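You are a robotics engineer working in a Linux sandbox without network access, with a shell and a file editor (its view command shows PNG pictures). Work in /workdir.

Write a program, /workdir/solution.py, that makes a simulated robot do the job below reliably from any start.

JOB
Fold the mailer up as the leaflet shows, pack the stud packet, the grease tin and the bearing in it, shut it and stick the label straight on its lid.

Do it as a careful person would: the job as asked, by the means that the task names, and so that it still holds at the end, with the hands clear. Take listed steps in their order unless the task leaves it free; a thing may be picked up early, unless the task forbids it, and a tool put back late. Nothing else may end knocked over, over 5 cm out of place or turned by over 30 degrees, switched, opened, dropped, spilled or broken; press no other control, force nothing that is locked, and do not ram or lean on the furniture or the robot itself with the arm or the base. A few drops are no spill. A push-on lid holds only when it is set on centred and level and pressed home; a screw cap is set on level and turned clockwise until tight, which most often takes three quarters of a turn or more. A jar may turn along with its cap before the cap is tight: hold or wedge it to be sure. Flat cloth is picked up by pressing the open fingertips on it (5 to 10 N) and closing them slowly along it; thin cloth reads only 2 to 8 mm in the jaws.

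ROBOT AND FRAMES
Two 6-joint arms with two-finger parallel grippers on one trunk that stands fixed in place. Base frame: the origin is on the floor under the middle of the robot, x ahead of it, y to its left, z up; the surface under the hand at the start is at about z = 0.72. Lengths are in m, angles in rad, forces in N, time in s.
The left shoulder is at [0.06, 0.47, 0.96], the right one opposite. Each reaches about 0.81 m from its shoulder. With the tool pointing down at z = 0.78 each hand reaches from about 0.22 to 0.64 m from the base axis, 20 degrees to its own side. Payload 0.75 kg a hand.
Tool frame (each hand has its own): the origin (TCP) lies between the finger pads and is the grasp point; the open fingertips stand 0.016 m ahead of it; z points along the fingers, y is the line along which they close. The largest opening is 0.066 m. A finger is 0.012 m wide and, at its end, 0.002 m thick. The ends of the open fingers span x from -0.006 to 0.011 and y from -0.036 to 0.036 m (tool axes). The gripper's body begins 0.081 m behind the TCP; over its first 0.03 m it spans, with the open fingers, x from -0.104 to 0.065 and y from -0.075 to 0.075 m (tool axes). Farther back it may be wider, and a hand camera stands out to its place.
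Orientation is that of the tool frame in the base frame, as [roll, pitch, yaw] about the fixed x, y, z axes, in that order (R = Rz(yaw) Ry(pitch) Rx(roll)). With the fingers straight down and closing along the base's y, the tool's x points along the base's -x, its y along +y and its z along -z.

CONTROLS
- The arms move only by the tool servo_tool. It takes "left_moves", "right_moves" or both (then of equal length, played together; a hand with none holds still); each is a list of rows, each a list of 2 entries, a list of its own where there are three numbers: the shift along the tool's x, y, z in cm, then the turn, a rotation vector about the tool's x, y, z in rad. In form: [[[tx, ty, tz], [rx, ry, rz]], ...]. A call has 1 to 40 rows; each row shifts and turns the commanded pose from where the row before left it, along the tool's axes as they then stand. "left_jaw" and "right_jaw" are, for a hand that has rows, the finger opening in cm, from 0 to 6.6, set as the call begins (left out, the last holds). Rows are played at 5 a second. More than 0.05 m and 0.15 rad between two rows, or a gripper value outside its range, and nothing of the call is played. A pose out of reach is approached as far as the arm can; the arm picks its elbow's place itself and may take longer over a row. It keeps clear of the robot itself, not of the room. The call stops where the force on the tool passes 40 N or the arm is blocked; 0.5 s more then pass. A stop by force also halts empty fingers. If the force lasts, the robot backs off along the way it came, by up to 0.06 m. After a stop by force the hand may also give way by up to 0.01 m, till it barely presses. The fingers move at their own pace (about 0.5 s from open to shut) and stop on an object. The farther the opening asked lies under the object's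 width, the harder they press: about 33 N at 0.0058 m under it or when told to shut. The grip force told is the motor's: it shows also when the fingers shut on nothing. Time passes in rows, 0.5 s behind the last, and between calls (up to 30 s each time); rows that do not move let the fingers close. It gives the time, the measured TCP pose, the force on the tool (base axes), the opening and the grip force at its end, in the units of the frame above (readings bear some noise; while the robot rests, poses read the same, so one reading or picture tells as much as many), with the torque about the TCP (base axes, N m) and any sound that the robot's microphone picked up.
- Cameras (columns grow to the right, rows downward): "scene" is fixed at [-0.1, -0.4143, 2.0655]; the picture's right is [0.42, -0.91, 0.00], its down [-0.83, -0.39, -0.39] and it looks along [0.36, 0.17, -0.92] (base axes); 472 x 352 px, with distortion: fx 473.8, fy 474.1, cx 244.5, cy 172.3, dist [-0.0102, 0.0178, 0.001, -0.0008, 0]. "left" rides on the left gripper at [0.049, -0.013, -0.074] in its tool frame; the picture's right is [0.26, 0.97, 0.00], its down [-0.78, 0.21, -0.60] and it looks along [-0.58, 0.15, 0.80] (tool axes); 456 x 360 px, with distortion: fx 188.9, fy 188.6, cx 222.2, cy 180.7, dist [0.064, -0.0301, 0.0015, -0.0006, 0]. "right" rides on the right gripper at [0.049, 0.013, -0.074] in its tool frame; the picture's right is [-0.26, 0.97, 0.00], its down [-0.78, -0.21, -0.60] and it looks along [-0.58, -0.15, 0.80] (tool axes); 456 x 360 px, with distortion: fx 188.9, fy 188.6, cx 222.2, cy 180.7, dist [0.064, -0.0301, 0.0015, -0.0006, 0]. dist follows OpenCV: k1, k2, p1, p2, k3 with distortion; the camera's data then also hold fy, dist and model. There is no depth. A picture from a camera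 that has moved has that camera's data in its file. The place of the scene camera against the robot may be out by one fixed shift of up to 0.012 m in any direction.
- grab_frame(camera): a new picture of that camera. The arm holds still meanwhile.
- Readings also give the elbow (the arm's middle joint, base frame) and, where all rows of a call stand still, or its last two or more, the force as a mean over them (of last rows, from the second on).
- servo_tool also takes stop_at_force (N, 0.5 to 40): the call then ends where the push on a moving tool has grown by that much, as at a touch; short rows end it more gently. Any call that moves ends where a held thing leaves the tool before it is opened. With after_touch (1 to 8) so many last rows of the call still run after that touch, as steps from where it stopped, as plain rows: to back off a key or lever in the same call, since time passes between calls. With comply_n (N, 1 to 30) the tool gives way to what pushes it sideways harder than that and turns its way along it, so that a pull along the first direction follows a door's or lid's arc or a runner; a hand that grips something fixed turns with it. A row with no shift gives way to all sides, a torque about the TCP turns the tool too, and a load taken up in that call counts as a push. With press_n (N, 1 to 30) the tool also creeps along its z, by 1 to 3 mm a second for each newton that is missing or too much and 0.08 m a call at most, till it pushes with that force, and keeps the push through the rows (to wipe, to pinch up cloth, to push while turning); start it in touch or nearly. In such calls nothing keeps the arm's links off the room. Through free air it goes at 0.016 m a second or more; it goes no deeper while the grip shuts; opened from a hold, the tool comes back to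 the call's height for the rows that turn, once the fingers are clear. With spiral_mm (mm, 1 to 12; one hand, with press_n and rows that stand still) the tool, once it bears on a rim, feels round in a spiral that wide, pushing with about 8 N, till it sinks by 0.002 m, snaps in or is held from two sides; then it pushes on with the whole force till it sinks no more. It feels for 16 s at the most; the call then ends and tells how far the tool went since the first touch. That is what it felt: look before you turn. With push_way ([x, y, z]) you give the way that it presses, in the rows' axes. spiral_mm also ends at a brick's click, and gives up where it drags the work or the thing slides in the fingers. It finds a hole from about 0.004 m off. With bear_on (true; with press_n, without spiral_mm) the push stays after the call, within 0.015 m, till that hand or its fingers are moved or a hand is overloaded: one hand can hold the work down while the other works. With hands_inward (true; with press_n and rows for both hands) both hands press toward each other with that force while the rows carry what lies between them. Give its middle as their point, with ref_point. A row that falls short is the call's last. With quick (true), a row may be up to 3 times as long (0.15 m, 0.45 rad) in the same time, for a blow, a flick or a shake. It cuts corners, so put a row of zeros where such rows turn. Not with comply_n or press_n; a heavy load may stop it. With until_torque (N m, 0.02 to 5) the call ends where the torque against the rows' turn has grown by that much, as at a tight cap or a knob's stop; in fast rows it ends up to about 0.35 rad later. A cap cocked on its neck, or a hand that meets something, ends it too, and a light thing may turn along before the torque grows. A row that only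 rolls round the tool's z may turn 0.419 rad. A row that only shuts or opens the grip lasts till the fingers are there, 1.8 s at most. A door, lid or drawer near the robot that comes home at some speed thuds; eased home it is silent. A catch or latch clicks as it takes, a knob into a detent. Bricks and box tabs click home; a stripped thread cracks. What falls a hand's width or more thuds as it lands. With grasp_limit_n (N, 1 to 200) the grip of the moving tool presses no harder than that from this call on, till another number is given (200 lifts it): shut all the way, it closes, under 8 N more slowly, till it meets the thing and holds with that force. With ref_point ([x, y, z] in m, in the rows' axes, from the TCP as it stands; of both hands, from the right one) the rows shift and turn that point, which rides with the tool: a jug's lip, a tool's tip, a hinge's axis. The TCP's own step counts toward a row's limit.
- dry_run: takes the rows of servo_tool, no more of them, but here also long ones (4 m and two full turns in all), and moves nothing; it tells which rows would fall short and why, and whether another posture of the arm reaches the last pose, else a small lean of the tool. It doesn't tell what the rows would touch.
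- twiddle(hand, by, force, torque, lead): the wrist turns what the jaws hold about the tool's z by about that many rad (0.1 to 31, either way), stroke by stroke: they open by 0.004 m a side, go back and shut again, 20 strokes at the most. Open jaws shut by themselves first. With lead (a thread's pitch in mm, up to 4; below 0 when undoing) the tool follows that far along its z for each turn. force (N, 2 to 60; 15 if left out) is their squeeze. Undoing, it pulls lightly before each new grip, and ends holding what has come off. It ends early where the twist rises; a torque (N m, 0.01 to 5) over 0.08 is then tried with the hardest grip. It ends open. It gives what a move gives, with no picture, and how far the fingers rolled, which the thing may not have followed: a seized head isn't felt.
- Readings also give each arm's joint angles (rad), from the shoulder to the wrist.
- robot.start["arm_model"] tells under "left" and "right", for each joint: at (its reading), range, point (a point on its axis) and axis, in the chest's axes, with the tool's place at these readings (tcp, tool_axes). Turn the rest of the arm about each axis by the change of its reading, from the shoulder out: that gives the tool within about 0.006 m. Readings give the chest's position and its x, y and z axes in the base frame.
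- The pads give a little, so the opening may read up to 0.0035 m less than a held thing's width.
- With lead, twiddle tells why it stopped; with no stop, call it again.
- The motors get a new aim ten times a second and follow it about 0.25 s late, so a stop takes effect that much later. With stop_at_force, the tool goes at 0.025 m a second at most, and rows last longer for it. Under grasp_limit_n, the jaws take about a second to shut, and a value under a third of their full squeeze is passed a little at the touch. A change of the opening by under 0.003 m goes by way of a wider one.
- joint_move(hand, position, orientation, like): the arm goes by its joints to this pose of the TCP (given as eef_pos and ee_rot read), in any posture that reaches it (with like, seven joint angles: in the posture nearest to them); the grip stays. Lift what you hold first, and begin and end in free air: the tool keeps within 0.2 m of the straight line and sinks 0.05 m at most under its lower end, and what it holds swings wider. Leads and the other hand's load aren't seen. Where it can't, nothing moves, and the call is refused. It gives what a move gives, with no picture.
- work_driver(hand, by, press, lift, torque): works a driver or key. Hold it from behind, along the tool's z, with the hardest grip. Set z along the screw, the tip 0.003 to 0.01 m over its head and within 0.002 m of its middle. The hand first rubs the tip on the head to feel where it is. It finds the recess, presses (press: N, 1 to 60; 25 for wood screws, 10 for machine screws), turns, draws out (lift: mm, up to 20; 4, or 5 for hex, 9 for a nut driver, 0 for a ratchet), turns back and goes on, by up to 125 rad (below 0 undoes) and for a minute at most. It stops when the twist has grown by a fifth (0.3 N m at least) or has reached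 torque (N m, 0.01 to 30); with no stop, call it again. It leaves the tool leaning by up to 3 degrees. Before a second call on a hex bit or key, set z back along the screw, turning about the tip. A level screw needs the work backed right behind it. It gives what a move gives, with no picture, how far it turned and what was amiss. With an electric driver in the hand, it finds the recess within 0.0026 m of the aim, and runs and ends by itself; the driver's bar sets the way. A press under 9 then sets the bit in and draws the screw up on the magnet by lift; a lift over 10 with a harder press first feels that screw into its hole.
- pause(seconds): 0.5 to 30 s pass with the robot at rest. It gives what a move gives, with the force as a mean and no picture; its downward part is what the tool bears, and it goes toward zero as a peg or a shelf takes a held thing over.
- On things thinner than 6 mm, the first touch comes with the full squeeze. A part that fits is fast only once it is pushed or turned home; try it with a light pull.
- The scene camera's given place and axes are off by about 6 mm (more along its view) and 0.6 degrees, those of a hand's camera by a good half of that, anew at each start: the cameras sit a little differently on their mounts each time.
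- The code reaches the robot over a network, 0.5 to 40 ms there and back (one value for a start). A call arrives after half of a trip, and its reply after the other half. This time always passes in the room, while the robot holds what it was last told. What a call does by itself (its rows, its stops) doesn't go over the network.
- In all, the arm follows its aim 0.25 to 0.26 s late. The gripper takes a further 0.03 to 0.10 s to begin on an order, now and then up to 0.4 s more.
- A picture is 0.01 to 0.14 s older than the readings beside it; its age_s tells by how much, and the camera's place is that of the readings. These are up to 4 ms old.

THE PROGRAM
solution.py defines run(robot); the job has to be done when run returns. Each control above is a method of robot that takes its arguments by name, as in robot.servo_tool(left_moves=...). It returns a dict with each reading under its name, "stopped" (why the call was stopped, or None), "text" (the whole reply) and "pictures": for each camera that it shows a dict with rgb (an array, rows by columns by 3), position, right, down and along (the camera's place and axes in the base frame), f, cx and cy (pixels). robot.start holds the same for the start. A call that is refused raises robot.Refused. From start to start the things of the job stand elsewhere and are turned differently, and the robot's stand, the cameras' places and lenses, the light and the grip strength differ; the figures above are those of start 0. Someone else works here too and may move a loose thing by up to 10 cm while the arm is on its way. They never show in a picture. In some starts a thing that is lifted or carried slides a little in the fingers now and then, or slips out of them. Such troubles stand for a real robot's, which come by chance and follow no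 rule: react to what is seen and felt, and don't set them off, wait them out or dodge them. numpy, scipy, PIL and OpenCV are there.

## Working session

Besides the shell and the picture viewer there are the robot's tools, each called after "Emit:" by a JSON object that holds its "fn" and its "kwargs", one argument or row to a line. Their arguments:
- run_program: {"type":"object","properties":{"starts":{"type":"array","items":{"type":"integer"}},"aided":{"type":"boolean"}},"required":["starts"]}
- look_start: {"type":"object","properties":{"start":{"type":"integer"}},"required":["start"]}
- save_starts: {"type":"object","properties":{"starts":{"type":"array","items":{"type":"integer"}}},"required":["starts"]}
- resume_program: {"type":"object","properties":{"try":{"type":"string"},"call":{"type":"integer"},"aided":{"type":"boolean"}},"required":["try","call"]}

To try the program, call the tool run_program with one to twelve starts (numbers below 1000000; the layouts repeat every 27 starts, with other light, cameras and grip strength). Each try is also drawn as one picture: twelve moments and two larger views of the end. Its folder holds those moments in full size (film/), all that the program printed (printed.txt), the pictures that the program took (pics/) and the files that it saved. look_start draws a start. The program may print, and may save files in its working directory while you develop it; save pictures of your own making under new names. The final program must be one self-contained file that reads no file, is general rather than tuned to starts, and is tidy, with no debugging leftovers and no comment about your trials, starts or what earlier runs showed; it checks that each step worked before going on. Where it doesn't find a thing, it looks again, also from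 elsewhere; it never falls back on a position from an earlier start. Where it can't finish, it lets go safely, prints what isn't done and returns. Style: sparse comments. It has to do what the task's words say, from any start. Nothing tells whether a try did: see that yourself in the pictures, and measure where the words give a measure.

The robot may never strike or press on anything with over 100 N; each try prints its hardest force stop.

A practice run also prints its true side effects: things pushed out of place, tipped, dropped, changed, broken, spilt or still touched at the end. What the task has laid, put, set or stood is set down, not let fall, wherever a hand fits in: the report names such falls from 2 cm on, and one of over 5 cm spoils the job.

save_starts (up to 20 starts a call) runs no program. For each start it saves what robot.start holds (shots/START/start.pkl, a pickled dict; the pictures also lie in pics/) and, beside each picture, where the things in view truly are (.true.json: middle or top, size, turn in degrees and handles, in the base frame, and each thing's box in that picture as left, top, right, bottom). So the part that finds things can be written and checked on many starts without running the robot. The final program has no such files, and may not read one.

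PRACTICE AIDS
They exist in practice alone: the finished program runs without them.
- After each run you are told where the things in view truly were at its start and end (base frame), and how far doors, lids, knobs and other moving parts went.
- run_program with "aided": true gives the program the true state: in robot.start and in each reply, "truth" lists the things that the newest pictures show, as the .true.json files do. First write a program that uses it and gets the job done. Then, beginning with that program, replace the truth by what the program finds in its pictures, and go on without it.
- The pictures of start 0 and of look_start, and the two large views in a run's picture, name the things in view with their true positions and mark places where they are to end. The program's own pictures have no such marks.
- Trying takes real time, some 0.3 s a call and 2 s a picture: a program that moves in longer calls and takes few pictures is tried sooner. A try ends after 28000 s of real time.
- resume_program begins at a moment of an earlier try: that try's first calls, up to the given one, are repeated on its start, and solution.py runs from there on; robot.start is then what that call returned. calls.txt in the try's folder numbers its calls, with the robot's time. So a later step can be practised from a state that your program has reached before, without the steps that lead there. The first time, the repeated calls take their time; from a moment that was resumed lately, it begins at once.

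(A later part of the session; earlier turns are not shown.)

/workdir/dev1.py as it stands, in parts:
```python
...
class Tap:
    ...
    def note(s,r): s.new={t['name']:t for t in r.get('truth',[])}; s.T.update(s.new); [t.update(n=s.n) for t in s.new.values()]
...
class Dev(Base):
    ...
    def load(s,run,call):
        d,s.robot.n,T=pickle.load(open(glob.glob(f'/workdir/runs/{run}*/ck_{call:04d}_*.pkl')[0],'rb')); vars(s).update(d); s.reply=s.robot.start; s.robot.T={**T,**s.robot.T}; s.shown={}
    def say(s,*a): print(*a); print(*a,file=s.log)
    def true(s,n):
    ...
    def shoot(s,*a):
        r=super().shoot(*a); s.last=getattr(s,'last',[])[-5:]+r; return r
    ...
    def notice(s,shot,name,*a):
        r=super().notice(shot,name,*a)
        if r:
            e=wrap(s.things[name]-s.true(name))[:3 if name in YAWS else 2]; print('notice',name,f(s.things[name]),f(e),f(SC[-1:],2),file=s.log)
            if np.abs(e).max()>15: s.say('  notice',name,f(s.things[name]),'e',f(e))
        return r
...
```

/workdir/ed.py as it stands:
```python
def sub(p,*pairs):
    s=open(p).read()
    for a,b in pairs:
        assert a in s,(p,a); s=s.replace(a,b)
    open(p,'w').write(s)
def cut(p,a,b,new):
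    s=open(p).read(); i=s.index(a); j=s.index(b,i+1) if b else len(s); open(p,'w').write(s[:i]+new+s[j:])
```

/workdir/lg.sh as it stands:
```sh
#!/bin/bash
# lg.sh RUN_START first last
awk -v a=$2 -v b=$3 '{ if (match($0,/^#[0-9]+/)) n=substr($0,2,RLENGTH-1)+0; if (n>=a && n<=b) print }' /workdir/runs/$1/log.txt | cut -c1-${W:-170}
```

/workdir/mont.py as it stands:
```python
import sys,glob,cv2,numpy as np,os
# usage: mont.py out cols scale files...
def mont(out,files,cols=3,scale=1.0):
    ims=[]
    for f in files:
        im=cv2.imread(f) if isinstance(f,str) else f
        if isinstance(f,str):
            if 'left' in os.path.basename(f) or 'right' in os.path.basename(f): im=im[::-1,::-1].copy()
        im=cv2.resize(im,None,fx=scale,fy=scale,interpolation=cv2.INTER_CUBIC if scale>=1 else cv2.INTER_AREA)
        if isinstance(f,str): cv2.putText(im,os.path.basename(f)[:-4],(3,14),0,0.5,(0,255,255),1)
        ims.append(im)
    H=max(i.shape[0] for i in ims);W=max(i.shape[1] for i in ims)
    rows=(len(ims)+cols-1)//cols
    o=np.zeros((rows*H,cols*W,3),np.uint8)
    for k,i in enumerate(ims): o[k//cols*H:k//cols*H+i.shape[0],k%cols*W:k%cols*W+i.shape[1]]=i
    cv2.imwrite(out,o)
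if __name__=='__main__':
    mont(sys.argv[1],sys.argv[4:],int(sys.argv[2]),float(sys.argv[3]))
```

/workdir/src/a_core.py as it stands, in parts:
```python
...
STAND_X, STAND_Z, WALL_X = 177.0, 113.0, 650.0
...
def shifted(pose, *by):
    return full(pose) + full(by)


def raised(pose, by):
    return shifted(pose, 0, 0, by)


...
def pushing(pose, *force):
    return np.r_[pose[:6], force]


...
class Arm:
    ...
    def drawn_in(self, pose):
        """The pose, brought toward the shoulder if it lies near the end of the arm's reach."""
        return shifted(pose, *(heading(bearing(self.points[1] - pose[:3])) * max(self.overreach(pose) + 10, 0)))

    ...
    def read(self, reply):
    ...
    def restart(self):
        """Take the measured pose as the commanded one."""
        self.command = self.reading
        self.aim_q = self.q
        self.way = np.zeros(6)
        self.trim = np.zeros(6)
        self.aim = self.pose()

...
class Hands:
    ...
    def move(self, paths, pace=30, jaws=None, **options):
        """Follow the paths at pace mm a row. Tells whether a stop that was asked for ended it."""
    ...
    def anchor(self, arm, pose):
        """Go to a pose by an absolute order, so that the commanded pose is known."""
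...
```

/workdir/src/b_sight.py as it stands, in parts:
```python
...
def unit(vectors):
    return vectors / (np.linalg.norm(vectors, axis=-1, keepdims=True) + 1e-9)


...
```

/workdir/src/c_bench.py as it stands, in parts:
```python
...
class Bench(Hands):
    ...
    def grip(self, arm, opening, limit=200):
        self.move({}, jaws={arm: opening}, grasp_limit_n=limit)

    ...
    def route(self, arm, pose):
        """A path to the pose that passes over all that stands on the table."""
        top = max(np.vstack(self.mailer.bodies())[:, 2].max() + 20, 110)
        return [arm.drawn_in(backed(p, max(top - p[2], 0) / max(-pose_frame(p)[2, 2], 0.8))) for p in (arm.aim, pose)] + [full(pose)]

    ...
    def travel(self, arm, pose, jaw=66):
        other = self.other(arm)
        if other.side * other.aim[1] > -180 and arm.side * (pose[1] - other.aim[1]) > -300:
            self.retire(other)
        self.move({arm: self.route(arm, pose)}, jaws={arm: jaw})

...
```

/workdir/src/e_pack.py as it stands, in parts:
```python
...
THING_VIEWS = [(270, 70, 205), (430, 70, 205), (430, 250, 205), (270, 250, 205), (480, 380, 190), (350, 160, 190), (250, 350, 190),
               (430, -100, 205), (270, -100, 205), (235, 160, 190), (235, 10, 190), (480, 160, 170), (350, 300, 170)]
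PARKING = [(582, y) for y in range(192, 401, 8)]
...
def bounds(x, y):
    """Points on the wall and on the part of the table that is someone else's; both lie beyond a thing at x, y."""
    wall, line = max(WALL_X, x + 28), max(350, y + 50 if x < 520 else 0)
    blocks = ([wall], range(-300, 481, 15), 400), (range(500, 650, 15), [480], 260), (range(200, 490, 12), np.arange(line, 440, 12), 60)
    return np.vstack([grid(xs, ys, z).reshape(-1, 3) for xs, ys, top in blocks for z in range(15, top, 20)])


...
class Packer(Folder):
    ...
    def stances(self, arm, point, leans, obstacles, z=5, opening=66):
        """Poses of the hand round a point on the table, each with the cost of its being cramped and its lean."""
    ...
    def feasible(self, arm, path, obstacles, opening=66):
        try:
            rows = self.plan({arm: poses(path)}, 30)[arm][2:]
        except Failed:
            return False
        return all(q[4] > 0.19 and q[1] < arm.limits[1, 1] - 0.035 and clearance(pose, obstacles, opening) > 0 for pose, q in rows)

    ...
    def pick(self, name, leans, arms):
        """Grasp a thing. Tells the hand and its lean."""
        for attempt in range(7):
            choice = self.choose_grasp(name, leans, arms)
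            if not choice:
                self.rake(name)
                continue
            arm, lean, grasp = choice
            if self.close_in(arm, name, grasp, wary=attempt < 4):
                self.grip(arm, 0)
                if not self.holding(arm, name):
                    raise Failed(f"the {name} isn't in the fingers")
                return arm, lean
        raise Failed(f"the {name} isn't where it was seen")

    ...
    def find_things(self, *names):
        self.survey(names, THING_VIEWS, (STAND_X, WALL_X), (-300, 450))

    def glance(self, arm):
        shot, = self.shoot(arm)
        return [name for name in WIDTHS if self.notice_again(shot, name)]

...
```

View /workdir/v/a.png

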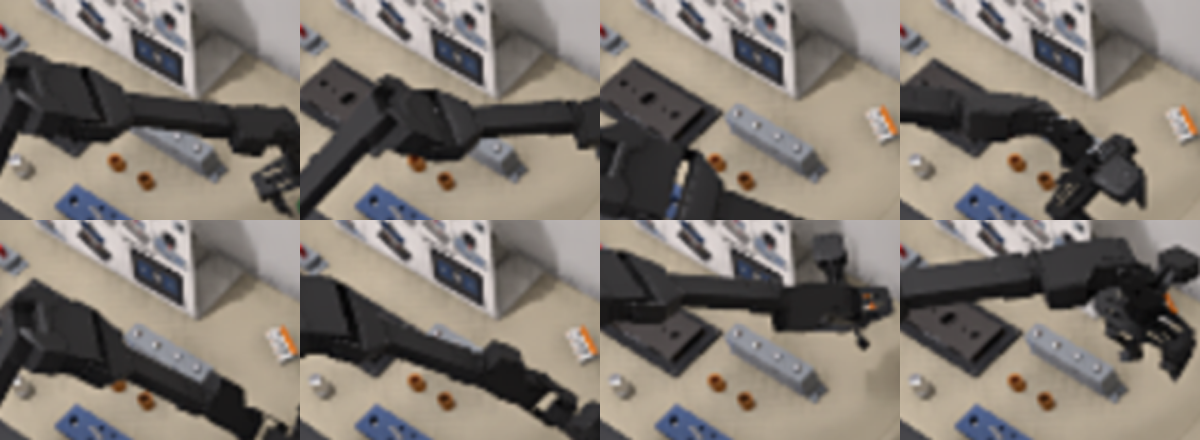

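Emit:
{"fn": "resume_program", "kwargs": {
  "try": "101_start95",
  "call": 602,
  "aided": true
}}

```text
start 95: the program ran to its end; ended at 1206 s after 62 calls; force stops 0; side effects: none; picture: runs/103_start95/film.png
truly, at the start (base frame, m): mailer middle [0.318, -0.216, 0.721], turned -79.0 degrees; stud packet middle [0.334, 0.094, 0.728], turned 142.0 degrees; mailer inside top [0.322, -0.216, 0.723], turned -79.0 degrees; bearing middle [0.427, 0.039, 0.728], turned 144.0 degrees; label middle [0.236, -0.539, 0.795], turned -98.0 degrees; mailer right back ear middle [0.418, -0.306, 0.721], turned to 0.0 degrees (shut 90.0, open 0.0); mailer right outer wall middle [0.341, -0.333, 0.721], turned to -0.0 degrees (shut 90.0, open 0.0); mailer right wall top middle [0.348, -0.366, 0.721], turned to -0.0 degrees (shut 90.0, open 0.0); mailer right inner wall middle [0.354, -0.399, 0.721], turned to -0.0 degrees (shut 90.0, open 0.0); mailer back wall middle [0.399, -0.201, 0.721], turned to -0.0 degrees (shut 90.0, open 0.0); mailer right lid wing middle [0.497, -0.282, 0.721], turned to 0.0 degrees (shut 90.0, open 0.0); mailer right front ear middle [0.26, -0.338, 0.721], turned to -0.0 degrees (shut 90.0, open 0.0); mailer lid middle [0.477, -0.185, 0.721], turned to -0.0 degrees (shut 90.0, open 0.0); mailer front wall middle [0.238, -0.232, 0.721], turned to 0.0 degrees (shut 90.0, open 0.0); leaflet middle [0.535, -0.544, 0.863], turned -89.0 degrees; mailer left inner wall middle [0.282, -0.034, 0.721], turned to -0.0 degrees (shut 90.0, open 0.0)
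truly, at the end (base frame, m): label middle [0.349, 0.027, 0.782], turned -90.0 degrees; mailer left wall top middle [0.349, 0.134, 0.783], turned to 87.7 degrees (shut 90.0, open 0.0); mailer right wall top middle [0.347, -0.037, 0.782], turned to 94.4 degrees (shut 90.0, open 0.0); mailer left outer wall middle [0.349, 0.137, 0.752], turned to 89.5 degrees (shut 90.0, open 0.0); mailer right outer wall middle [0.347, -0.04, 0.752], turned to 89.6 degrees (shut 90.0, open 0.0); mailer left inner wall middle [0.349, 0.13, 0.753], turned to 91.6 degrees (shut 90.0, open 0.0); mailer left lid wing middle [0.351, 0.124, 0.758], turned to 93.7 degrees (shut 90.0, open 0.0); mailer right lid wing middle [0.349, -0.027, 0.758], turned to 94.7 degrees (shut 90.0, open 0.0); mailer right inner wall middle [0.347, -0.033, 0.752], turned to 85.0 degrees (shut 90.0, open 0.0); staking punch middle [0.443, 0.386, 0.757], turned -90.0 degrees; mailer lid middle [0.349, 0.049, 0.78], turned to 91.8 degrees (shut 90.0, open 0.0); mailer back wall middle [0.399, 0.048, 0.752], turned to 90.9 degrees (shut 90.0, open 0.0); mailer front wall middle [0.296, 0.049, 0.752], turned to 89.1 degrees (shut 90.0, open 0.0); spacer bush middle [0.358, 0.45, 0.731], turned -90.0 degrees; punch plate middle [0.258, 0.46, 0.746], turned -90.0 degrees; spacer bush middle [0.358, 0.52, 0.731], turned -90.0 degrees
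truly, parts that move: mailer right back ear turns from 90 (shut) to 0 (open) degrees: 0 at the start, 0 to 0 on the way, 0 at the end; mailer right outer wall turns from 90 (shut) to 0 (open) degrees: -0 at the start, -0 to 89.6 on the way, 89.6 at the end; mailer right wall top turns from 90 (shut) to 0 (open) degrees: -0 at the start, -0 to 94.6 on the way, 94.4 at the end; mailer right inner wall turns from 90 (shut) to 0 (open) degrees: -0 at the start, -0 to 85 on the way, 85 at the end; mailer back wall turns from 90 (shut) to 0 (open) degrees: -0 at the start, -0 to 91 on the way, 90.9 at the end; mailer right lid wing turns from 90 (shut) to 0 (open) degrees: 0 at the start, 0 to 94.7 on the way, 94.7 at the end; mailer right front ear turns from 90 (shut) to 0 (open) degrees: -0 at the start, -0 to -0 on the way, -0 at the end; mailer lid turns from 90 (shut) to 0 (open) degrees: -0 at the start, -0 to 91.8 on the way, 91.8 at the end
```

```bash
cd /workdir && cat runs/103_start95/out.txt; grep -n -B2 -m1 "packed" runs/101_start89/out.txt; sed -n '/^def spot/,/^def fit_label/p' src/b_sight.py; grep -l "rake" runs/*/out.txt | head; W=150 ./lg.sh 101_start90 560 610
```

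```text
label#627 [ 2.2  0.5 -0.6] la(22 0 80 -1)t24 [0.788, 0.812]
label#639 [ 1.1  2.  -0.6] la(22 0 62 1)t3 [0.78, 0.784]
label#660 [ 1.3  2.2 -0.7] la(22 1 62 1)t3 [0.78, 0.784]
((False, 15),)
look#664 t1206 (0.98) (347 49 -90) e(0 -1 1) tf 88/82
DONE
30-look#473 t868 (0.91) (390 54 -88) e(0 0 1) llw 94
31-look#498 t910 (0.79) (390 55 -89) e(0 0 0)
32:  packed stud packet True st(-34 1 11 -90) gr(-246 202 8 124) be(-187 198 8 -24)
def spot(shot, name, xs, ys, plane):
    """How well the thing shows within these bounds on a plane, from 0 to 1, and its (x, y, yaw)."""
    step, rim = 1.5, 64
    points = grid(*[np.arange(low - rim * step, high + rim * step, step) for low, high in (xs, ys)])
    colours = sample(shot.rgb, shot.project(carry(plane, points)))
    around = grid(*[step * np.arange(-rim, rim + 1)] * 2)
    features = {feature: np.float32(feature(colours)) for feature, *_ in LOOKS[name](0, 0)}
    best = -1, None
    for yaw in YAWS.get(name, [0]):
        scores = 1
        for feature, shows, hides in LOOKS[name](around[..., :2] @ heading(yaw), around[..., :2] @ heading(yaw + 90)):
            shows, hides = (shows & ~hides, hides) if shows.sum() > hides.sum() and not (hides & ~shows).any() else (shows, hides & ~shows)
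            match = cv2.filter2D(features[feature], -1, np.float32(shows / shows.sum() - hides / hides.sum()))
            scores = scores * match[rim:-rim, rim:-rim].clip(0) ** (1 / len(features))
        if scores.max() > best[0]:
            best = scores.max(), np.r_[points[rim:-rim, rim:-rim].reshape(-1, 3)[scores.argmax(), :2], yaw]
    return best


def fit_label(shot, place, plane):
#560 R(84 0 64) e(-3 1 -1) F(1 0 22) M(0 0 0) riw=84 rwt=95 
#561 L(8 31 166) e(1 3 -3) F(-4 -6 1) M(0 0 0) 
#562 L(8 13 128) e(-1 -1 -3) F(3 2 0) M(0 0 0) l=28 tf=87 
#564 L(8 10 119) e(0 -2 -2) F(2 2 3) o55 M(0 0 0) l=35 tf=111 
#566 L(8 1 111) e(1 -4 -4) F(4 3 2) o54 M(0 0 0) l=42 
#567 L(8 1 111) e(0 -4 -4) F(4 3 0) o54 M(0 0 0) 
#568 L(8 1 111) e(-1 -4 -2) F(0 -2 1) o54 M(0 0 0) tf=110 
#570 L(8 -7 101) e(-2 -1 -3) F(4 3 2) o54 M(0 0 0) l=47 tf=114 
#572 L(8 -13 90) e(-2 -1 -3) F(4 3 2) o54 M(0 0 0) l=58 
#574 L(8 -16 78) e(-2 0 -3) F(2 0 7) o55 M(0 0 0) l=68 
#576 L(8 -21 89) e(-7 3 -8) F(-2 -2 5) M(0 0 0) l=76 tf=99 
#578 L(8 -23 81) e(-6 -2 -10) F(-1 0 8) M(0 0 0) l=91 tf=88 
#580 L(8 -24 73) e(-2 0 -3) F(0 0 16) M(0 0 0) 
#582 L(8 -24 73) e(-3 -2 -3) F(-1 -2 25) M(0 0 0) 
#584 M(0 0 0) 
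#585 L(8 -24 93) e(-2 -2 -4) F(1 2 -3) M(0 0 0) 
#586 L(-122 -24 153) e(-2 2 2) F(1 4 -3) R(174 0 114) e(2 1 2) F(-2 4 -4) M(0 0 0) 
#587 L(-180 0 100) e(-2 0 -3) F(0 -4 2) R(180 0 100) e(4 -1 -1) F(0 1 2) M(0 0 0) 
#588 L(-180 0 100) e(-2 0 -2) F(0 -4 2) R(180 0 100) e(4 -1 -1) F(-1 0 2) M(0 0 0) 
#591 L(-190 0 150) e(-1 1 1) F(-1 -1 -2) R(190 0 150) e(2 -2 1) F(4 -3 1) M(0 0 0) 
#592 L(-190 0 150) e(-1 1 2) F(-1 0 -3) R(190 0 150) e(1 -1 2) F(3 -3 0) M(0 0 0) 
look#594 t1081 (0.97) (379 50 -89) e(0 0 0) l 88? tf 90?
ck 594 look
#595 L(14 74 48) e(-2 2 -2) F(-4 -4 2) R(-14 -74 48) e(2 0 1) F(2 -2 2) M(0 0 0) 
#596 L(14 63 48) e(-4 4 -1) F(2 12 -2) R(-14 -63 48) e(1 -1 3) F(6 -11 3) M(-1 1 1) 
#597 L(14 63 48) e(-3 5 1) F(2 11 -1) R(-14 -63 48) e(3 9 4) F(-3 -3 0) M(2 4 3) st(345 81 11 1) gr(379 22 11 147) be(331 29 11 63) 
#598 L(14 63 48) e(-3 3 1) F(2 9 0) R(-14 -63 48) e(4 7 3) F(-2 -2 -1) M(2 2 3) 
#599 M(2 1 3) 
#600 L(-90 60 110) e(-2 3 -1) F(3 4 -2) R(90 -60 110) e(2 0 -1) F(-4 2 -2) M(2 0 4) st(341 81 11 3) 
#601 L(-180 0 100) e(-2 0 -3) F(0 -2 2) R(180 0 100) e(3 -3 -1) F(-1 1 1) M(2 0 4) 
#602 L(-180 0 100) e(-1 0 -3) F(-1 -3 2) R(180 0 100) e(3 -3 -1) F(0 0 2) M(2 0 4) 
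#605 L(-190 0 150) e(-2 0 1) F(-1 0 -3) R(190 0 150) e(3 -1 2) F(3 -3 0) M(2 0 4) 
#606 L(-190 0 150) e(-2 0 1) F(-1 0 -2) R(190 0 150) e(3 -1 2) F(3 -3 0) M(2 0 4) 
look#608 t1113 (0.98) (345 49 -86) e(0 0 -1) l 89? tf 88?
ck 608 look
#609 R(544 -41 150) e(5 -3 2) F(-1 -3 0) M(0 0 1) 
#610 R(544 -41 150) e(5 -3 2) F(0 -3 1) M(0 0 1) 
notice label (354 -498 -96) (-1 3 0) (0.86)
```

```bash
cd /workdir && python3 - <<'P'
from ed import sub
sub('dev1.py',("    def say(s,*a)","""    def adopt(s,run,call):
        s.load(run,call); s.robot.T={}; s.robot.note(s.robot.start)
        for a in s.arms: a.read(s.robot.start); a.restart()
        for a in s.arms: s.anchor(a,a.drawn_in(raised(a.aim,10)))
    def say(s,*a)"""))
P
cat > solution.py <<'P'
import sys; sys.path.insert(0,'/workdir')
from dev1 import *
@guarded
def run(g):
    g.adopt('101_start89',473); L=g.left; name='stud packet'; self=g
    g.things['grease tin']=np.array([587.,287,0]); g.things['bearing']=np.array([588.,235,0]); g.mailer.place=np.array([386.,54,-90])
    shot,=g.shoot(L); g.notice(shot,name,(177,650),(130,450)); g.say(g.things[name])
    way = unit((400, 0.7 * self.things[name][1] - 30) - self.things[name][:2])
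    point, obstacles = self.things[name][:2] + 8 * way, self.obstacles(name)
    options = [(cost + lean, arm, pose, easing) for arm in self.arms for easing in (0.3, 0.2, 0)
               for cost, lean, pose in self.stances(arm, point, range(0, 60, 4), obstacles, 16, 0)]
    for _, arm, pose, easing in sorted(options, key=lambda option: option[0]):
        end = shifted(pose, *(65 * way), 0, *(-easing * pose[3:5]))
        if self.feasible(arm, self.route(arm, raised(end, 60)) + [raised(pose, 15), pose, end], obstacles, 0):
            g.say(pose,end)
            self.travel(arm, raised(end, 60), 0)
            for p in [raised(pose, 15), pose, pushing(pose, 0, 0, -8), pushing((pose+end)/2, *(1.5 * way), -8),pushing(end, *(3 * way), -8), end, raised(end, 60)]:
                self.move({arm:p},6); g.robot.grab_frame(camera='left')
            break
P
```

```text
(no output)
```

Emit:
{"fn": "resume_program", "kwargs": {
  "try": "100_start89",
  "call": 486,
  "aided": true
}}

```text
start 89: the program ran to its end; ended at 912 s after 19 calls; force stops 0; side effects: none; picture: runs/104_start89/film.png
truly, at the start (base frame, m): mailer middle [0.261, -0.126, 0.721], turned -96.0 degrees; stud packet middle [0.537, 0.092, 0.728], turned -168.0 degrees; mailer inside top [0.265, -0.127, 0.723], turned -96.0 degrees; grease tin middle [0.477, 0.227, 0.728], turned -127.0 degrees; bearing middle [0.232, 0.26, 0.728], turned 16.0 degrees; label middle [0.352, -0.443, 0.795], turned -72.0 degrees; mailer left inner wall middle [0.28, 0.058, 0.721], turned to -0.0 degrees (shut 90.0, open 0.0); mailer left wall top middle [0.277, 0.026, 0.721], turned to -0.0 degrees (shut 90.0, open 0.0); mailer left back ear middle [0.352, -0.028, 0.721], turned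 to 0.0 degrees (shut 90.0, open 0.0); mailer left lid wing middle [0.433, -0.045, 0.721], turned to 0.0 degrees (shut 90.0, open 0.0); mailer left outer wall middle [0.273, -0.008, 0.721], turned to -0.0 degrees (shut 90.0, open 0.0); mailer back wall middle [0.342, -0.135, 0.721], turned to -0.0 degrees (shut 90.0, open 0.0); mailer right back ear middle [0.329, -0.242, 0.721], turned to 0.0 degrees (shut 90.0, open 0.0); mailer lid middle [0.422, -0.144, 0.721], turned to -0.0 degrees (shut 90.0, open 0.0); mailer left front ear middle [0.192, -0.011, 0.721], turned to -0.0 degrees (shut 90.0, open 0.0); mailer right outer wall middle [0.248, -0.245, 0.721], turned to -0.0 degrees (shut 90.0, open 0.0)
truly, at the end (base frame, m): mailer middle [0.386, 0.054, 0.721], turned -90.0 degrees; mailer inside top [0.39, 0.054, 0.723], turned -90.0 degrees; grease tin middle [0.587, 0.287, 0.728], turned 34.0 degrees; bearing middle [0.588, 0.235, 0.728], turned -118.0 degrees; label middle [0.352, -0.443, 0.795], turned -72.0 degrees; staking punch middle [0.443, 0.436, 0.757], turned -90.0 degrees; mailer left lid wing middle [0.427, 0.13, 0.834], turned to 93.7 degrees (shut 90.0, open 0.0); label feeder middle [0.395, -0.43, 0.757], turned -72.0 degrees; mailer left wall top middle [0.386, 0.139, 0.783], turned to 88.1 degrees (shut 90.0, open 0.0); mailer left outer wall middle [0.386, 0.142, 0.752], turned to 89.5 degrees (shut 90.0, open 0.0); mailer left inner wall middle [0.386, 0.135, 0.753], turned to 91.2 degrees (shut 90.0, open 0.0); spacer bush middle [0.358, 0.5, 0.731], turned -90.0 degrees; mailer lid middle [0.449, 0.054, 0.832], turned to 0.4 degrees (shut 90.0, open 0.0); mailer back wall middle [0.441, 0.054, 0.752], turned to 83.9 degrees (shut 90.0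, open 0.0); mailer tuck flap middle [0.432, 0.054, 0.896], turned to 61.6 degrees (shut 90.0, open 0.0); spacer bush middle [0.358, 0.57, 0.731], turned -90.0 degrees
truly, parts that move: mailer left inner wall turns from 90 (shut) to 0 (open) degrees: -0 at the start, -0 to 111.3 on the way, 91.2 at the end; mailer left wall top turns from 90 (shut) to 0 (open) degrees: -0 at the start, -1.2 to 90.9 on the way, 88.1 at the end; mailer left back ear turns from 90 (shut) to 0 (open) degrees: 0 at the start, -4.6 to 158.8 on the way, 89.4 at the end; mailer left lid wing turns from 90 (shut) to 0 (open) degrees: 0 at the start, -16.8 to 172 on the way, 93.7 at the end; mailer left outer wall turns from 90 (shut) to 0 (open) degrees: -0 at the start, -0.1 to 90.5 on the way, 89.5 at the end; mailer back wall turns from 90 (shut) to 0 (open) degrees: -0 at the start, -0 to 89.4 on the way, 83.9 at the end; mailer right back ear turns from 90 (shut) to 0 (open) degrees: 0 at the start, -4.6 to 155.4 on the way, 89.4 at the end; mailer lid turns from 90 (shut) to 0 (open) degrees: -0 at the start, -2.9 to 6.4 on the way, 0.4 at the end
```

```bash
cd /workdir; cat runs/104_start89/log.txt | cut -c1-200; python3 mont.py v/a.png 4 0.7 $(ls runs/104_start89/pics/*.png | tail -8)
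```

```text
#474 M(-1 -6 -2) lbe=89 llw=94 lwt=88 st(637 460 8 -120) gr(587 287 8 34) be(588 235 8 -118) 
#475 M(-1 -6 -2) 
#476 L(-326 93 205) e(0 -1 -4) F(0 -3 -3) M(-1 -1 0) 
[580.5 374.5 240. ]
[ 574.2  369.5   16.    -0.    -0.  -151.1    0.     0.     0. ] [ 523.2  329.3   16.     0.     0.  -151.1    0.     0.     0. ]
#478 L(-275 137 76) e(-1 1 4) F(0 1 2) M(-1 -1 0) liw=91 low=90 
#479 L(-316 188 31) e(0 1 0) F(-2 -7 2) M(-1 -1 0) 
#481 L(-316 188 16) e(0 1 -1) F(-1 -7 2) M(-1 -1 0) lfe=89 
#483 L(-316 188 16) e(-1 -3 -10) F(0 -4 2) M(-1 -1 0) 
#485 L(-295 163 16) e(0 -9 -13) F(1 6 -4) M(-1 -1 0) 
#487 L(-275 137 16) e(4 -9 -14) F(3 6 -3) M(-1 -1 0) bw=84 
#489 L(-275 137 16) e(4 -5 -6) F(1 1 -3) M(-1 -1 0) 
#491 L(-275 137 76) e(4 -1 -3) F(0 2 -2) M(-1 -1 0) 
```

View /workdir/v/a.png

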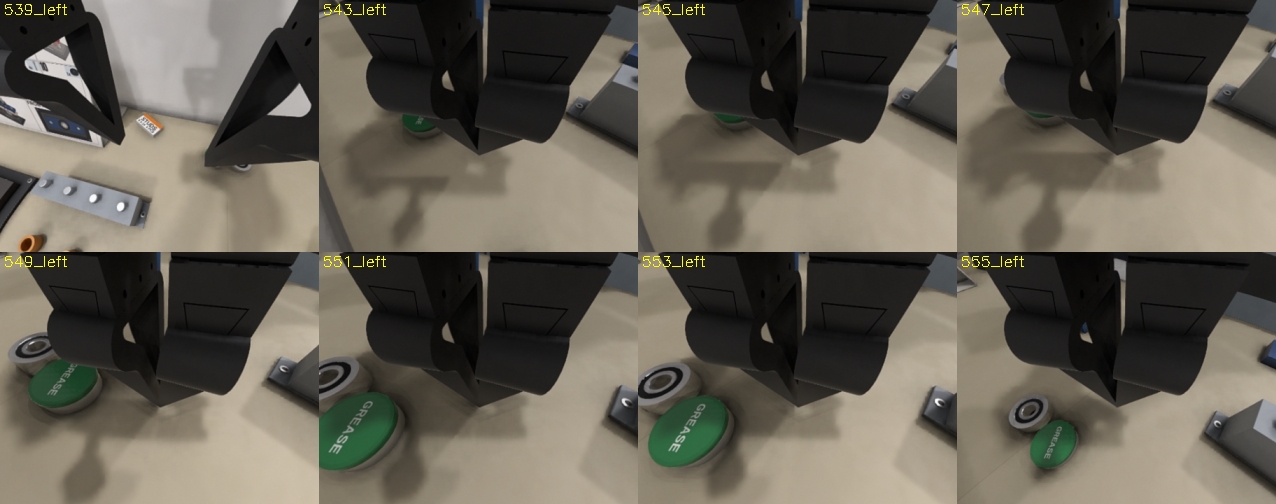

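```bash
cd /workdir && sed -i 's/(177,650),(130,450)/(177,690),(130,520)/' solution.py
```

```text
(no output)
```

Emit:
{"fn": "resume_program", "kwargs": {
  "try": "100_start89",
  "call": 486,
  "aided": true
}}

```text
start 89: the program ran to its end; ended at 909 s after 19 calls; force stops 0; side effects: none; picture: runs/105_start89/film.png
truly, at the start (base frame, m): mailer middle [0.261, -0.126, 0.721], turned -96.0 degrees; stud packet middle [0.537, 0.092, 0.728], turned -168.0 degrees; mailer inside top [0.265, -0.127, 0.723], turned -96.0 degrees; grease tin middle [0.477, 0.227, 0.728], turned -127.0 degrees; bearing middle [0.232, 0.26, 0.728], turned 16.0 degrees; label middle [0.352, -0.443, 0.795], turned -72.0 degrees; mailer left inner wall middle [0.28, 0.058, 0.721], turned to -0.0 degrees (shut 90.0, open 0.0); mailer left wall top middle [0.277, 0.026, 0.721], turned to -0.0 degrees (shut 90.0, open 0.0); mailer left back ear middle [0.352, -0.028, 0.721], turned to 0.0 degrees (shut 90.0, open 0.0); mailer left lid wing middle [0.433, -0.045, 0.721], turned to 0.0 degrees (shut 90.0, open 0.0); mailer left outer wall middle [0.273, -0.008, 0.721], turned to -0.0 degrees (shut 90.0, open 0.0); mailer back wall middle [0.342, -0.135, 0.721], turned to -0.0 degrees (shut 90.0, open 0.0); mailer right back ear middle [0.329, -0.242, 0.721], turned to 0.0 degrees (shut 90.0, open 0.0); mailer lid middle [0.422, -0.144, 0.721], turned to -0.0 degrees (shut 90.0, open 0.0); mailer left front ear middle [0.192, -0.011, 0.721], turned to -0.0 degrees (shut 90.0, open 0.0); mailer right outer wall middle [0.248, -0.245, 0.721], turned to -0.0 degrees (shut 90.0, open 0.0)
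truly, at the end (base frame, m): mailer middle [0.386, 0.054, 0.721], turned -90.0 degrees; stud packet middle [0.583, 0.423, 0.728], turned -120.0 degrees; mailer inside top [0.39, 0.054, 0.723], turned -90.0 degrees; grease tin middle [0.587, 0.287, 0.728], turned 34.0 degrees; bearing middle [0.588, 0.235, 0.728], turned -118.0 degrees; label middle [0.352, -0.443, 0.795], turned -72.0 degrees; staking punch middle [0.443, 0.528, 0.757], turned -90.0 degrees; staking punch middle [0.443, 0.574, 0.757], turned -90.0 degrees; label feeder middle [0.395, -0.43, 0.757], turned -72.0 degrees; spacer bush middle [0.358, 0.5, 0.731], turned -90.0 degrees; spacer bush middle [0.358, 0.57, 0.731], turned -90.0 degrees; mailer left lid wing middle [0.427, 0.13, 0.834], turned to 93.7 degrees (shut 90.0, open 0.0); mailer right lid wing middle [0.427, -0.021, 0.834], turned to 94.8 degrees (shut 90.0, open 0.0); mailer right wall top middle [0.387, -0.031, 0.783], turned to 86.4 degrees (shut 90.0, open 0.0); mailer left wall top middle [0.386, 0.139, 0.783], turned to 88.1 degrees (shut 90.0, open 0.0); leaflet middle [0.59, -0.489, 0.863], turned -88.0 degrees
truly, parts that move: mailer left inner wall turns from 90 (shut) to 0 (open) degrees: -0 at the start, -0 to 91.2 on the way, 91.2 at the end; mailer left wall top turns from 90 (shut) to 0 (open) degrees: -0 at the start, -0 to 88.1 on the way, 88.1 at the end; mailer left back ear turns from 90 (shut) to 0 (open) degrees: 0 at the start, 0 to 0 on the way, 0 at the end; mailer left lid wing turns from 90 (shut) to 0 (open) degrees: 0 at the start, 0 to 93.7 on the way, 93.7 at the end; mailer left outer wall turns from 90 (shut) to 0 (open) degrees: -0 at the start, -0 to -0 on the way, -0 at the end; mailer back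 wall turns from 90 (shut) to 0 (open) degrees: -0 at the start, -0 to -0 on the way, -0 at the end; mailer right back ear turns from 90 (shut) to 0 (open) degrees: 0 at the start, 0 to 0 on the way, 0 at the end; mailer lid turns from 90 (shut) to 0 (open) degrees: -0 at the start, -0 to -0 on the way, -0 at the end
```

```bash
cd /workdir; cat runs/105_start89/log.txt | cut -c1-200; python3 mont.py v/a.png 4 0.7 $(ls runs/105_start89/pics/*.png | tail -8)
```

```text
#474 M(-1 -6 -2) llw=94 lwt=88 rlw=95 st(637 460 8 -120) gr(587 287 8 34) be(588 235 8 -118) 
#475 M(-1 -6 -2) liw=91 
#476 L(-326 93 205) e(0 -1 -4) F(0 0 -1) M(-1 -1 0) 
notice stud packet (627 458 240) (-9 -3 0) (0.81)
[627.  458.5 240. ]
[620.6 453.7  16.   29.3  32.9  48.3   0.    0.    0. ] [568.3 415.1  16.   20.5  23.   48.3   0.    0.    0. ]
#478 L(-361 182 76) e(0 -1 0) F(-2 -5 1) M(-1 -1 0) rwt=86 
#479 L(-400 235 31) e(0 0 1) F(-1 -6 3) M(-1 -1 0) 
#481 L(-400 235 16) e(1 1 2) F(-1 -5 3) M(-1 -1 0) row=90 
#483 L(-400 235 16) e(1 1 1) F(-1 -7 12) M(-1 -1 0) 
#485 L(-380 208 16) e(-4 0 1) F(-1 7 4) M(-1 -1 0) st(611 447 8 -119) 
#487 L(-361 182 16) e(0 0 1) F(0 6 5) M(-1 -1 0) st(584 423 8 -120) 
#489 L(-361 182 16) e(0 -1 1) F(-1 0 0) M(-1 -1 0) 
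#491 L(-361 182 76) e(0 -2 -3) F(0 -1 -4) M(-1 -1 0) 
```

View /workdir/v/a.png

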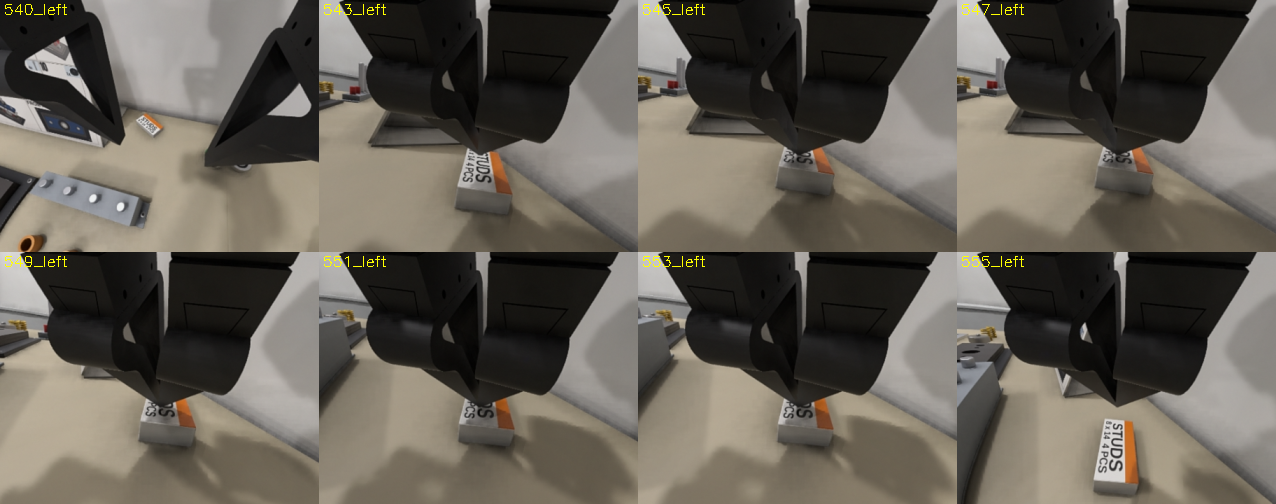

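```bash
cd /workdir && python3 - <<'P'
from ed import sub
sub('src/e_pack.py',
("(range(500, 650, 15), [480], 260), (range(200, 490, 12), np.arange(line, 440, 12), 60)","(range(500, 650, 15), [end], 260), (range(200, 490, 12), np.arange(line, 440, 12), 60)"),
("wall, line = max(WALL_X, x + 28), max(350,","wall, end, line = max(WALL_X, x + 28), max(480, y + 28), max(350,"),
("""                self.travel(arm, raised(end, 60), 0)
                self.move({arm: [raised(pose, 15), pose, pushing(pose, 0, 0, -8), pushing(end, *(3 * way), -8), end, raised(end, 60)]}, 6)
                self.things[name] = self.things[name] + (*(65 * way), 0)
                return
""","""                self.travel(arm, raised(end, 60))
                self.glance(arm)
                if np.abs(self.things[name] - place)[:2].max() < 5:
                    self.grip(arm, 0)
                    self.move({arm: [raised(pose, 15), pose, pushing(pose, 0, 0, -8), pushing(end, *(3 * way), -8), end, raised(end, 60)]}, 6)
                    self.things[name] = place + (*(65 * way), 0)
                return
"""),
("""        way = unit((400, 0.7 * self.things[name][1] - 30) - self.things[name][:2])
        point, obstacles = self.things[name][:2] + 8 * way, self.obstacles(name)
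""","""        place = self.things[name]
        way = unit((400, 0.7 * place[1] - 30) - place[:2])
        point, obstacles = place[:2] + 8 * way, self.obstacles(name)
"""),
("for attempt in range(7):","for attempt in range(10):"),("wary=attempt < 4","wary=attempt < 7"),
("(STAND_X, WALL_X), (-300, 450))","(STAND_X, WALL_X + 40), (-300, 520))"),
("(480, 160, 170), (350, 300, 170)]","(480, 160, 170), (520, 300, 160), (520, 410, 160), (350, 300, 170)]"))
P
sed -n '1,60p' src/b_sight.py | grep -n -A32 "def blank\|PANELS =\|class Panel" | head -70; cat t_wall.py | head -30; cat fake.py | head -60
```

```text
import sys,glob,pickle,re; sys.path.insert(0,'src')
from g_job import *
import e_pack
from multiprocessing import Pool
old=e_pack.bounds
def new(x,y): return np.vstack([old(x,y)]+[grid([max(WALL_X,x+28)],range(-300,481,15),z).reshape(-1,3) for z in range(275,400,20)])
def one(d):
    L=open(d+'/out.txt').read().split('\n'); i=[k for k,l in enumerate(L) if 'packed stud' in l]
    if not i: return ''
    n=int(re.findall(r'look#(\d+)',''.join(L[:i[0]]))[-2]); g=Job.__new__(Job); vars(g).update(pickle.load(open(glob.glob(f'{d}/ck_{n:04d}_*')[0],'rb'))[0]); o=d[5:]
    for name in WIDTHS:
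        R=[]
        for b in (old,new):
            e_pack.bounds=b; c=g.choose_grasp(name,(-8,0,-15,8),[g.left]); R.append(c and (c[1],round(c[2][5])))
            if b is old and c: room=min(clearance(p,new(*g.things[name][:2]),66) for p,q in g.plan({g.left:poses(g.route(g.left,backed(c[2],90)))},30)[g.left])
        o+=f' | {name[:2]} {R[0]} room {room:.0f}'+(f' -> {R[1]}' if R[0]!=R[1] else '')
    return o
if __name__=='__main__': print(*Pool(2).map(one,sorted(glob.glob('runs/090_*'))),sep='\n')
"""ideal robot for dry runs: reach, joint rates, room clearance, swept volume"""
import sys; sys.path.insert(0,'/workdir')
from dev1 import *
import off,lay
ROOMP=np.vstack([grid([STAND_X],np.arange(-600,601,10),z).reshape(-1,3) for z in (53,73,93,113)])
WALLP=np.vstack([grid([655],np.arange(-600,601,20),z).reshape(-1,3) for z in range(0,300,20)])
NEIGH=np.vstack([grid(range(375,465,6),range(313,500,6),z).reshape(-1,3) for z in (10,25,40)]+[grid((387,393,399,437,443,449),range(330,500,6),z).reshape(-1,3) for z in (50,66)]+[grid(range(180,290,10),range(373,500,10),z).reshape(-1,3) for z in (10,30,52)]+[grid(range(295,372,10),range(387,500,10),22).reshape(-1,3)]
  +[[(568-72*(1-z/287),y,z) for y in range(450,600,10) for z in range(5,288,10)]])
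LEAF=np.vstack([carry(flat(*p),[(u,-72*(1-z/287),z) for u in range(-210,211,15) for z in range(10,288,15)]) for p in ((564,-476,-80),(520,-549,-88))])
import e_pack; e_pack.spot=lambda *a:(1,np.zeros(3))
def upper(pose,pts):
    local=carry(inverse(pose_frame(pose)),pts)[:,None].repeat(4,1); local[...,1]=np.abs(local[...,1]); H=HAND
    return np.maximum(H[:,0]-local,local-H[:,1]).max(-1).min()
def card(m): return np.vstack([carry(a,p.points*k+(1-k)*p.corners.mean(0)) for a,p in zip(m.frames(),PANELS.values()) for k in (1,.6)])
HP=np.vstack([np.array(list(product(*[np.linspace(a,b,5) for a,b in zip(*box)])))*(1,s,1) for box in [*HAND,np.array([(-12,0,-97),(25,20,-40)]),np.array([(-5,0,-40),(8,5,0)])] for s in (1,-1)])
class Fake(Base):
    def __init__(s,st):
        class R: start=off.start(st); Refused=KeyError
        super().__init__(R); s.T=lay.truth(st); s.rows=0; s.trace=[]; s.n=0; s.pics=0; s.notes=[]
    def call(s,control,**k):
        s.n+=1; s.clicks+=1; s.rows+=2.5+max(len(k.get(h+'_moves',[])) for h in ('left','right'))+5*k.get('seconds',0)
        for a in s.arms:
            a.q=a.aim_q
            if a.name+'_jaw' in k: a.opening={5:59.5,0:38}.get(k[a.name+'_jaw'],10*k[a.name+'_jaw'])
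        s.reply={'stopped':None,'text':''}; return s.reply
    def move(s,paths,pace=30,jaws=None,**k):
        who='/'.join(x.name for x in traceback.extract_stack()[1:-1] if x.name not in ('go','work','both','achieve','step','<lambda>','grip','shoot','attempt','in_place','fold'))
        for a,j in (jaws or {}).items(): a.jaw=j
        if paths:
            try: pl=s.plan({a:poses(p) for a,p in paths.items()},pace)
            except Failed as e: print('FAIL',who,e); raise
            for a,rows in pl.items():
                q0=a.aim_q
                C=card(s.mailer); o=s.other(a)
                for i,(p,q) in enumerate(rows): s.trace.append((who,a.name,p,q,np.abs(q-q0).max(),getattr(a,'jaw',66),upper(p,C),clearance(p,carry(pose_frame(pl[o][i][0] if o in pl else o.aim),HP),getattr(a,'jaw',66)))); q0=q
        return super().move(paths,pace,jaws,**k)
    def shoot(s,*a): s.pics+=len(a); return [None]
    def look(s,*h,**k):
        m=s.mailer; m.hunt=m.gauge=lambda *a:None; m.fit=lambda *a:1
        m.folds.update({n:10 for n in h if not m.folds[n]}); m.lifted=lambda n:m.folds[n]>0
        return super().look(*h,**k)
    def calibrate(s,place,lift):
        for v in VIEWS: s.both(raised(v,lift),place=place)
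        if lift: s.mailer.place=lay.xy(s.T['mailer'])
    def notice(s,shot,name,xs,ys):
        if name not in s.things: s.things[name]=lay.xy(s.T[name])
        return True
    def measure_label(s): s.travel(s.right, placed(s.things['label'], (0, -10, 150, 0, 0, 90))); return 75
    def peek(s,*a): pass
    def admits(s,a,p): return True
    def label_grasp(s,h):
        r=super().label_grasp(h); s.notes.append('L'+f(r)); return r
    def label_on(s,p): return np.zeros(3)
    def recover(s): traceback.print_exc(limit=0); raise SystemExit
    def packed(s,n): super().packed(n); return True
    def pick(s,n,l,a): r=super().pick(n,l,a); s.notes.append(n[:2]+r[0].name[0]+f((r[1],r[0].aim[5]))); return r
    def park(s,n): super().park(n); s.notes.append('>'+f(s.things[n][1:]))
    def report(s):
        W={}
        for who,h,p,q,d,j,c,o in s.trace: W.setdefault((who,h),[]).append((clearance(p,STAND,j),clearance(p,WALLP,j),clearance(p,NEIGH,j),np.degrees(q[4]),175-np.degrees(np.abs(q[[3,5]]).max()),-np.degrees(d),np.degrees(q[2]),c,o,clearance(p,LEAF,j),70-np.degrees(q[1])))
```

```bash
cd /workdir && grep -n -B32 "^PANELS" src/b_sight.py | cut -c1-200; grep -n "look#" runs/101_start90/out.txt | tail -5; grep -n -A22 "^def crease_tuck\|    def crease_tuck" src/d_fold.py | head -30
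```

```text
91-    def __init__(self, parent, corners, flip=(1, 1)):
92-        self.parent = parent
93-        self.corners = np.c_[np.array(corners) * flip, np.full(len(corners), 1.5)]
94-        self.axis = unit(self.corners[1] - self.corners[0]) * np.prod(flip)
95-        self.body = np.r_[self.corners - 1.5 * Z, self.corners + 1.5 * Z]
96-        self.points, self.ways = outline_points(self.corners, 5)
97-
98-
99-def blank():
100-    def strip(near, far, half, far_half):
101-        return [(near, half), (near, -half), (far, -far_half), (far, far_half)]
102-
103-    ear = [(85, 110), (85, 55), (131, 55), (131, 94), (107.4, 107.5)]
104-    wing = [(77, 204), (77, 114), (90, 116.8), (102.8, 125), (116.5, 139.2), (128, 156), (128, 185.6)]
105-    tuck = [(71.6, 212.7), (71.5, 247.4), (65.7, 259), (53.3, 265)]
106-    panels = {
107-        "base": Panel(None, strip(-88.2, 88.2, 51.5, 51.5)),
108-        "front": Panel("base", [(-85, 51.5), (85, 51.5), (85, 111.5), (-85, 111.5)], (1, -1)),
109-        "back": Panel("base", [(-85, 51.5), (85, 51.5), (85, 112.4), (-85, 112.4)]),
110-        "lid": Panel("back", [(-77, 112.4), (77, 112.4), (77, 212.7), (-77, 212.7)]),
111-        "tuck": Panel("lid", [(-71.6, 212.7)] + tuck + [(-u, v) for u, v in tuck[:0:-1]]),
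112-    }
113-    for side in (1, -1):
114-        panels["front ear", side] = Panel("front", ear, (side, -1))
115-        panels["back ear", side] = Panel("back", ear, (side, 1))
116-        panels["wing", side] = Panel("lid", wing, (side, 1))
117-        panels["outer", side] = Panel("base", strip(88.2, 149.3, 52.3, 52.3), (side, 1))
118-        panels["top", side] = Panel(("outer", side), strip(149.3, 156.1, 48.4, 48.1), (side, 1))
119-        panels["inner", side] = Panel(("top", side), strip(156.1, 215, 48.1, 45), (side, 1))
120-    return panels
121-
122-
123:PANELS = blank()
35:look#543 t996 (0.85) (379 50 -89) e(0 0 0)
37:look#555 t1020 (0.97) (379 50 -89) e(0 0 0) bw 92? l 18? tf 63?
38:look#594 t1081 (0.97) (379 50 -89) e(0 0 0) l 88? tf 90?
39:look#608 t1113 (0.98) (345 49 -86) e(0 0 -1) l 89? tf 88?
43:look#665 t1210 (0.97) (345 49 -85) e(0 0 0)
390:    def crease_tuck(self):
391-        left, right = self.arms
392-        wall, grasp = (30, -53, 38, -35, 0, 180), full((40, 63.3, 198.4, -85, 0, 0))
393-        arc = unwound([swung(grasp, (0, 61.3, 162.4), U, a) for a in np.linspace(0, 125, 13)])
394-        self.go(left, [shifted(wall, 130, 0, 70), shifted(wall, 35, 0, 40), wall], 15, 30)
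395-        self.grip(left, 0)
396-        self.go(left, pushing(wall, 0, 0, -12))
397-        self.go(right, [(165, 20, 185, -62, 0, 130), shifted(grasp, 110)], jaw=40)
398-        self.go(right, grasp, 15)
399-        self.grip(right, 0)
400-        self.go(right, arc[1:])
401-        self.go(right, arc[11:6:-1])
402-        self.grip(right, 24)
403-        self.go(right, [shifted(arc[7], 120), (170, 30, 165, -62, 0, 180)], 15)
404-        self.go(left, wall, jaw=24)
405-        self.go(left, [shifted(wall, 35, 0, 40), shifted(wall, 130, 0, 70)])
406-        self.mailer.folds["tuck"] = 64
407-
408-    def sweep_wing(self, arm):
409-        """Sweep a wing round with the front finger and pinch it against the lid."""
410-        def jaws(u, v, push_u=0, push_v=0):
411-            return np.r_[u, v + 33, 110, -62, 0, 180, push_u, push_v, 0]
412-
```

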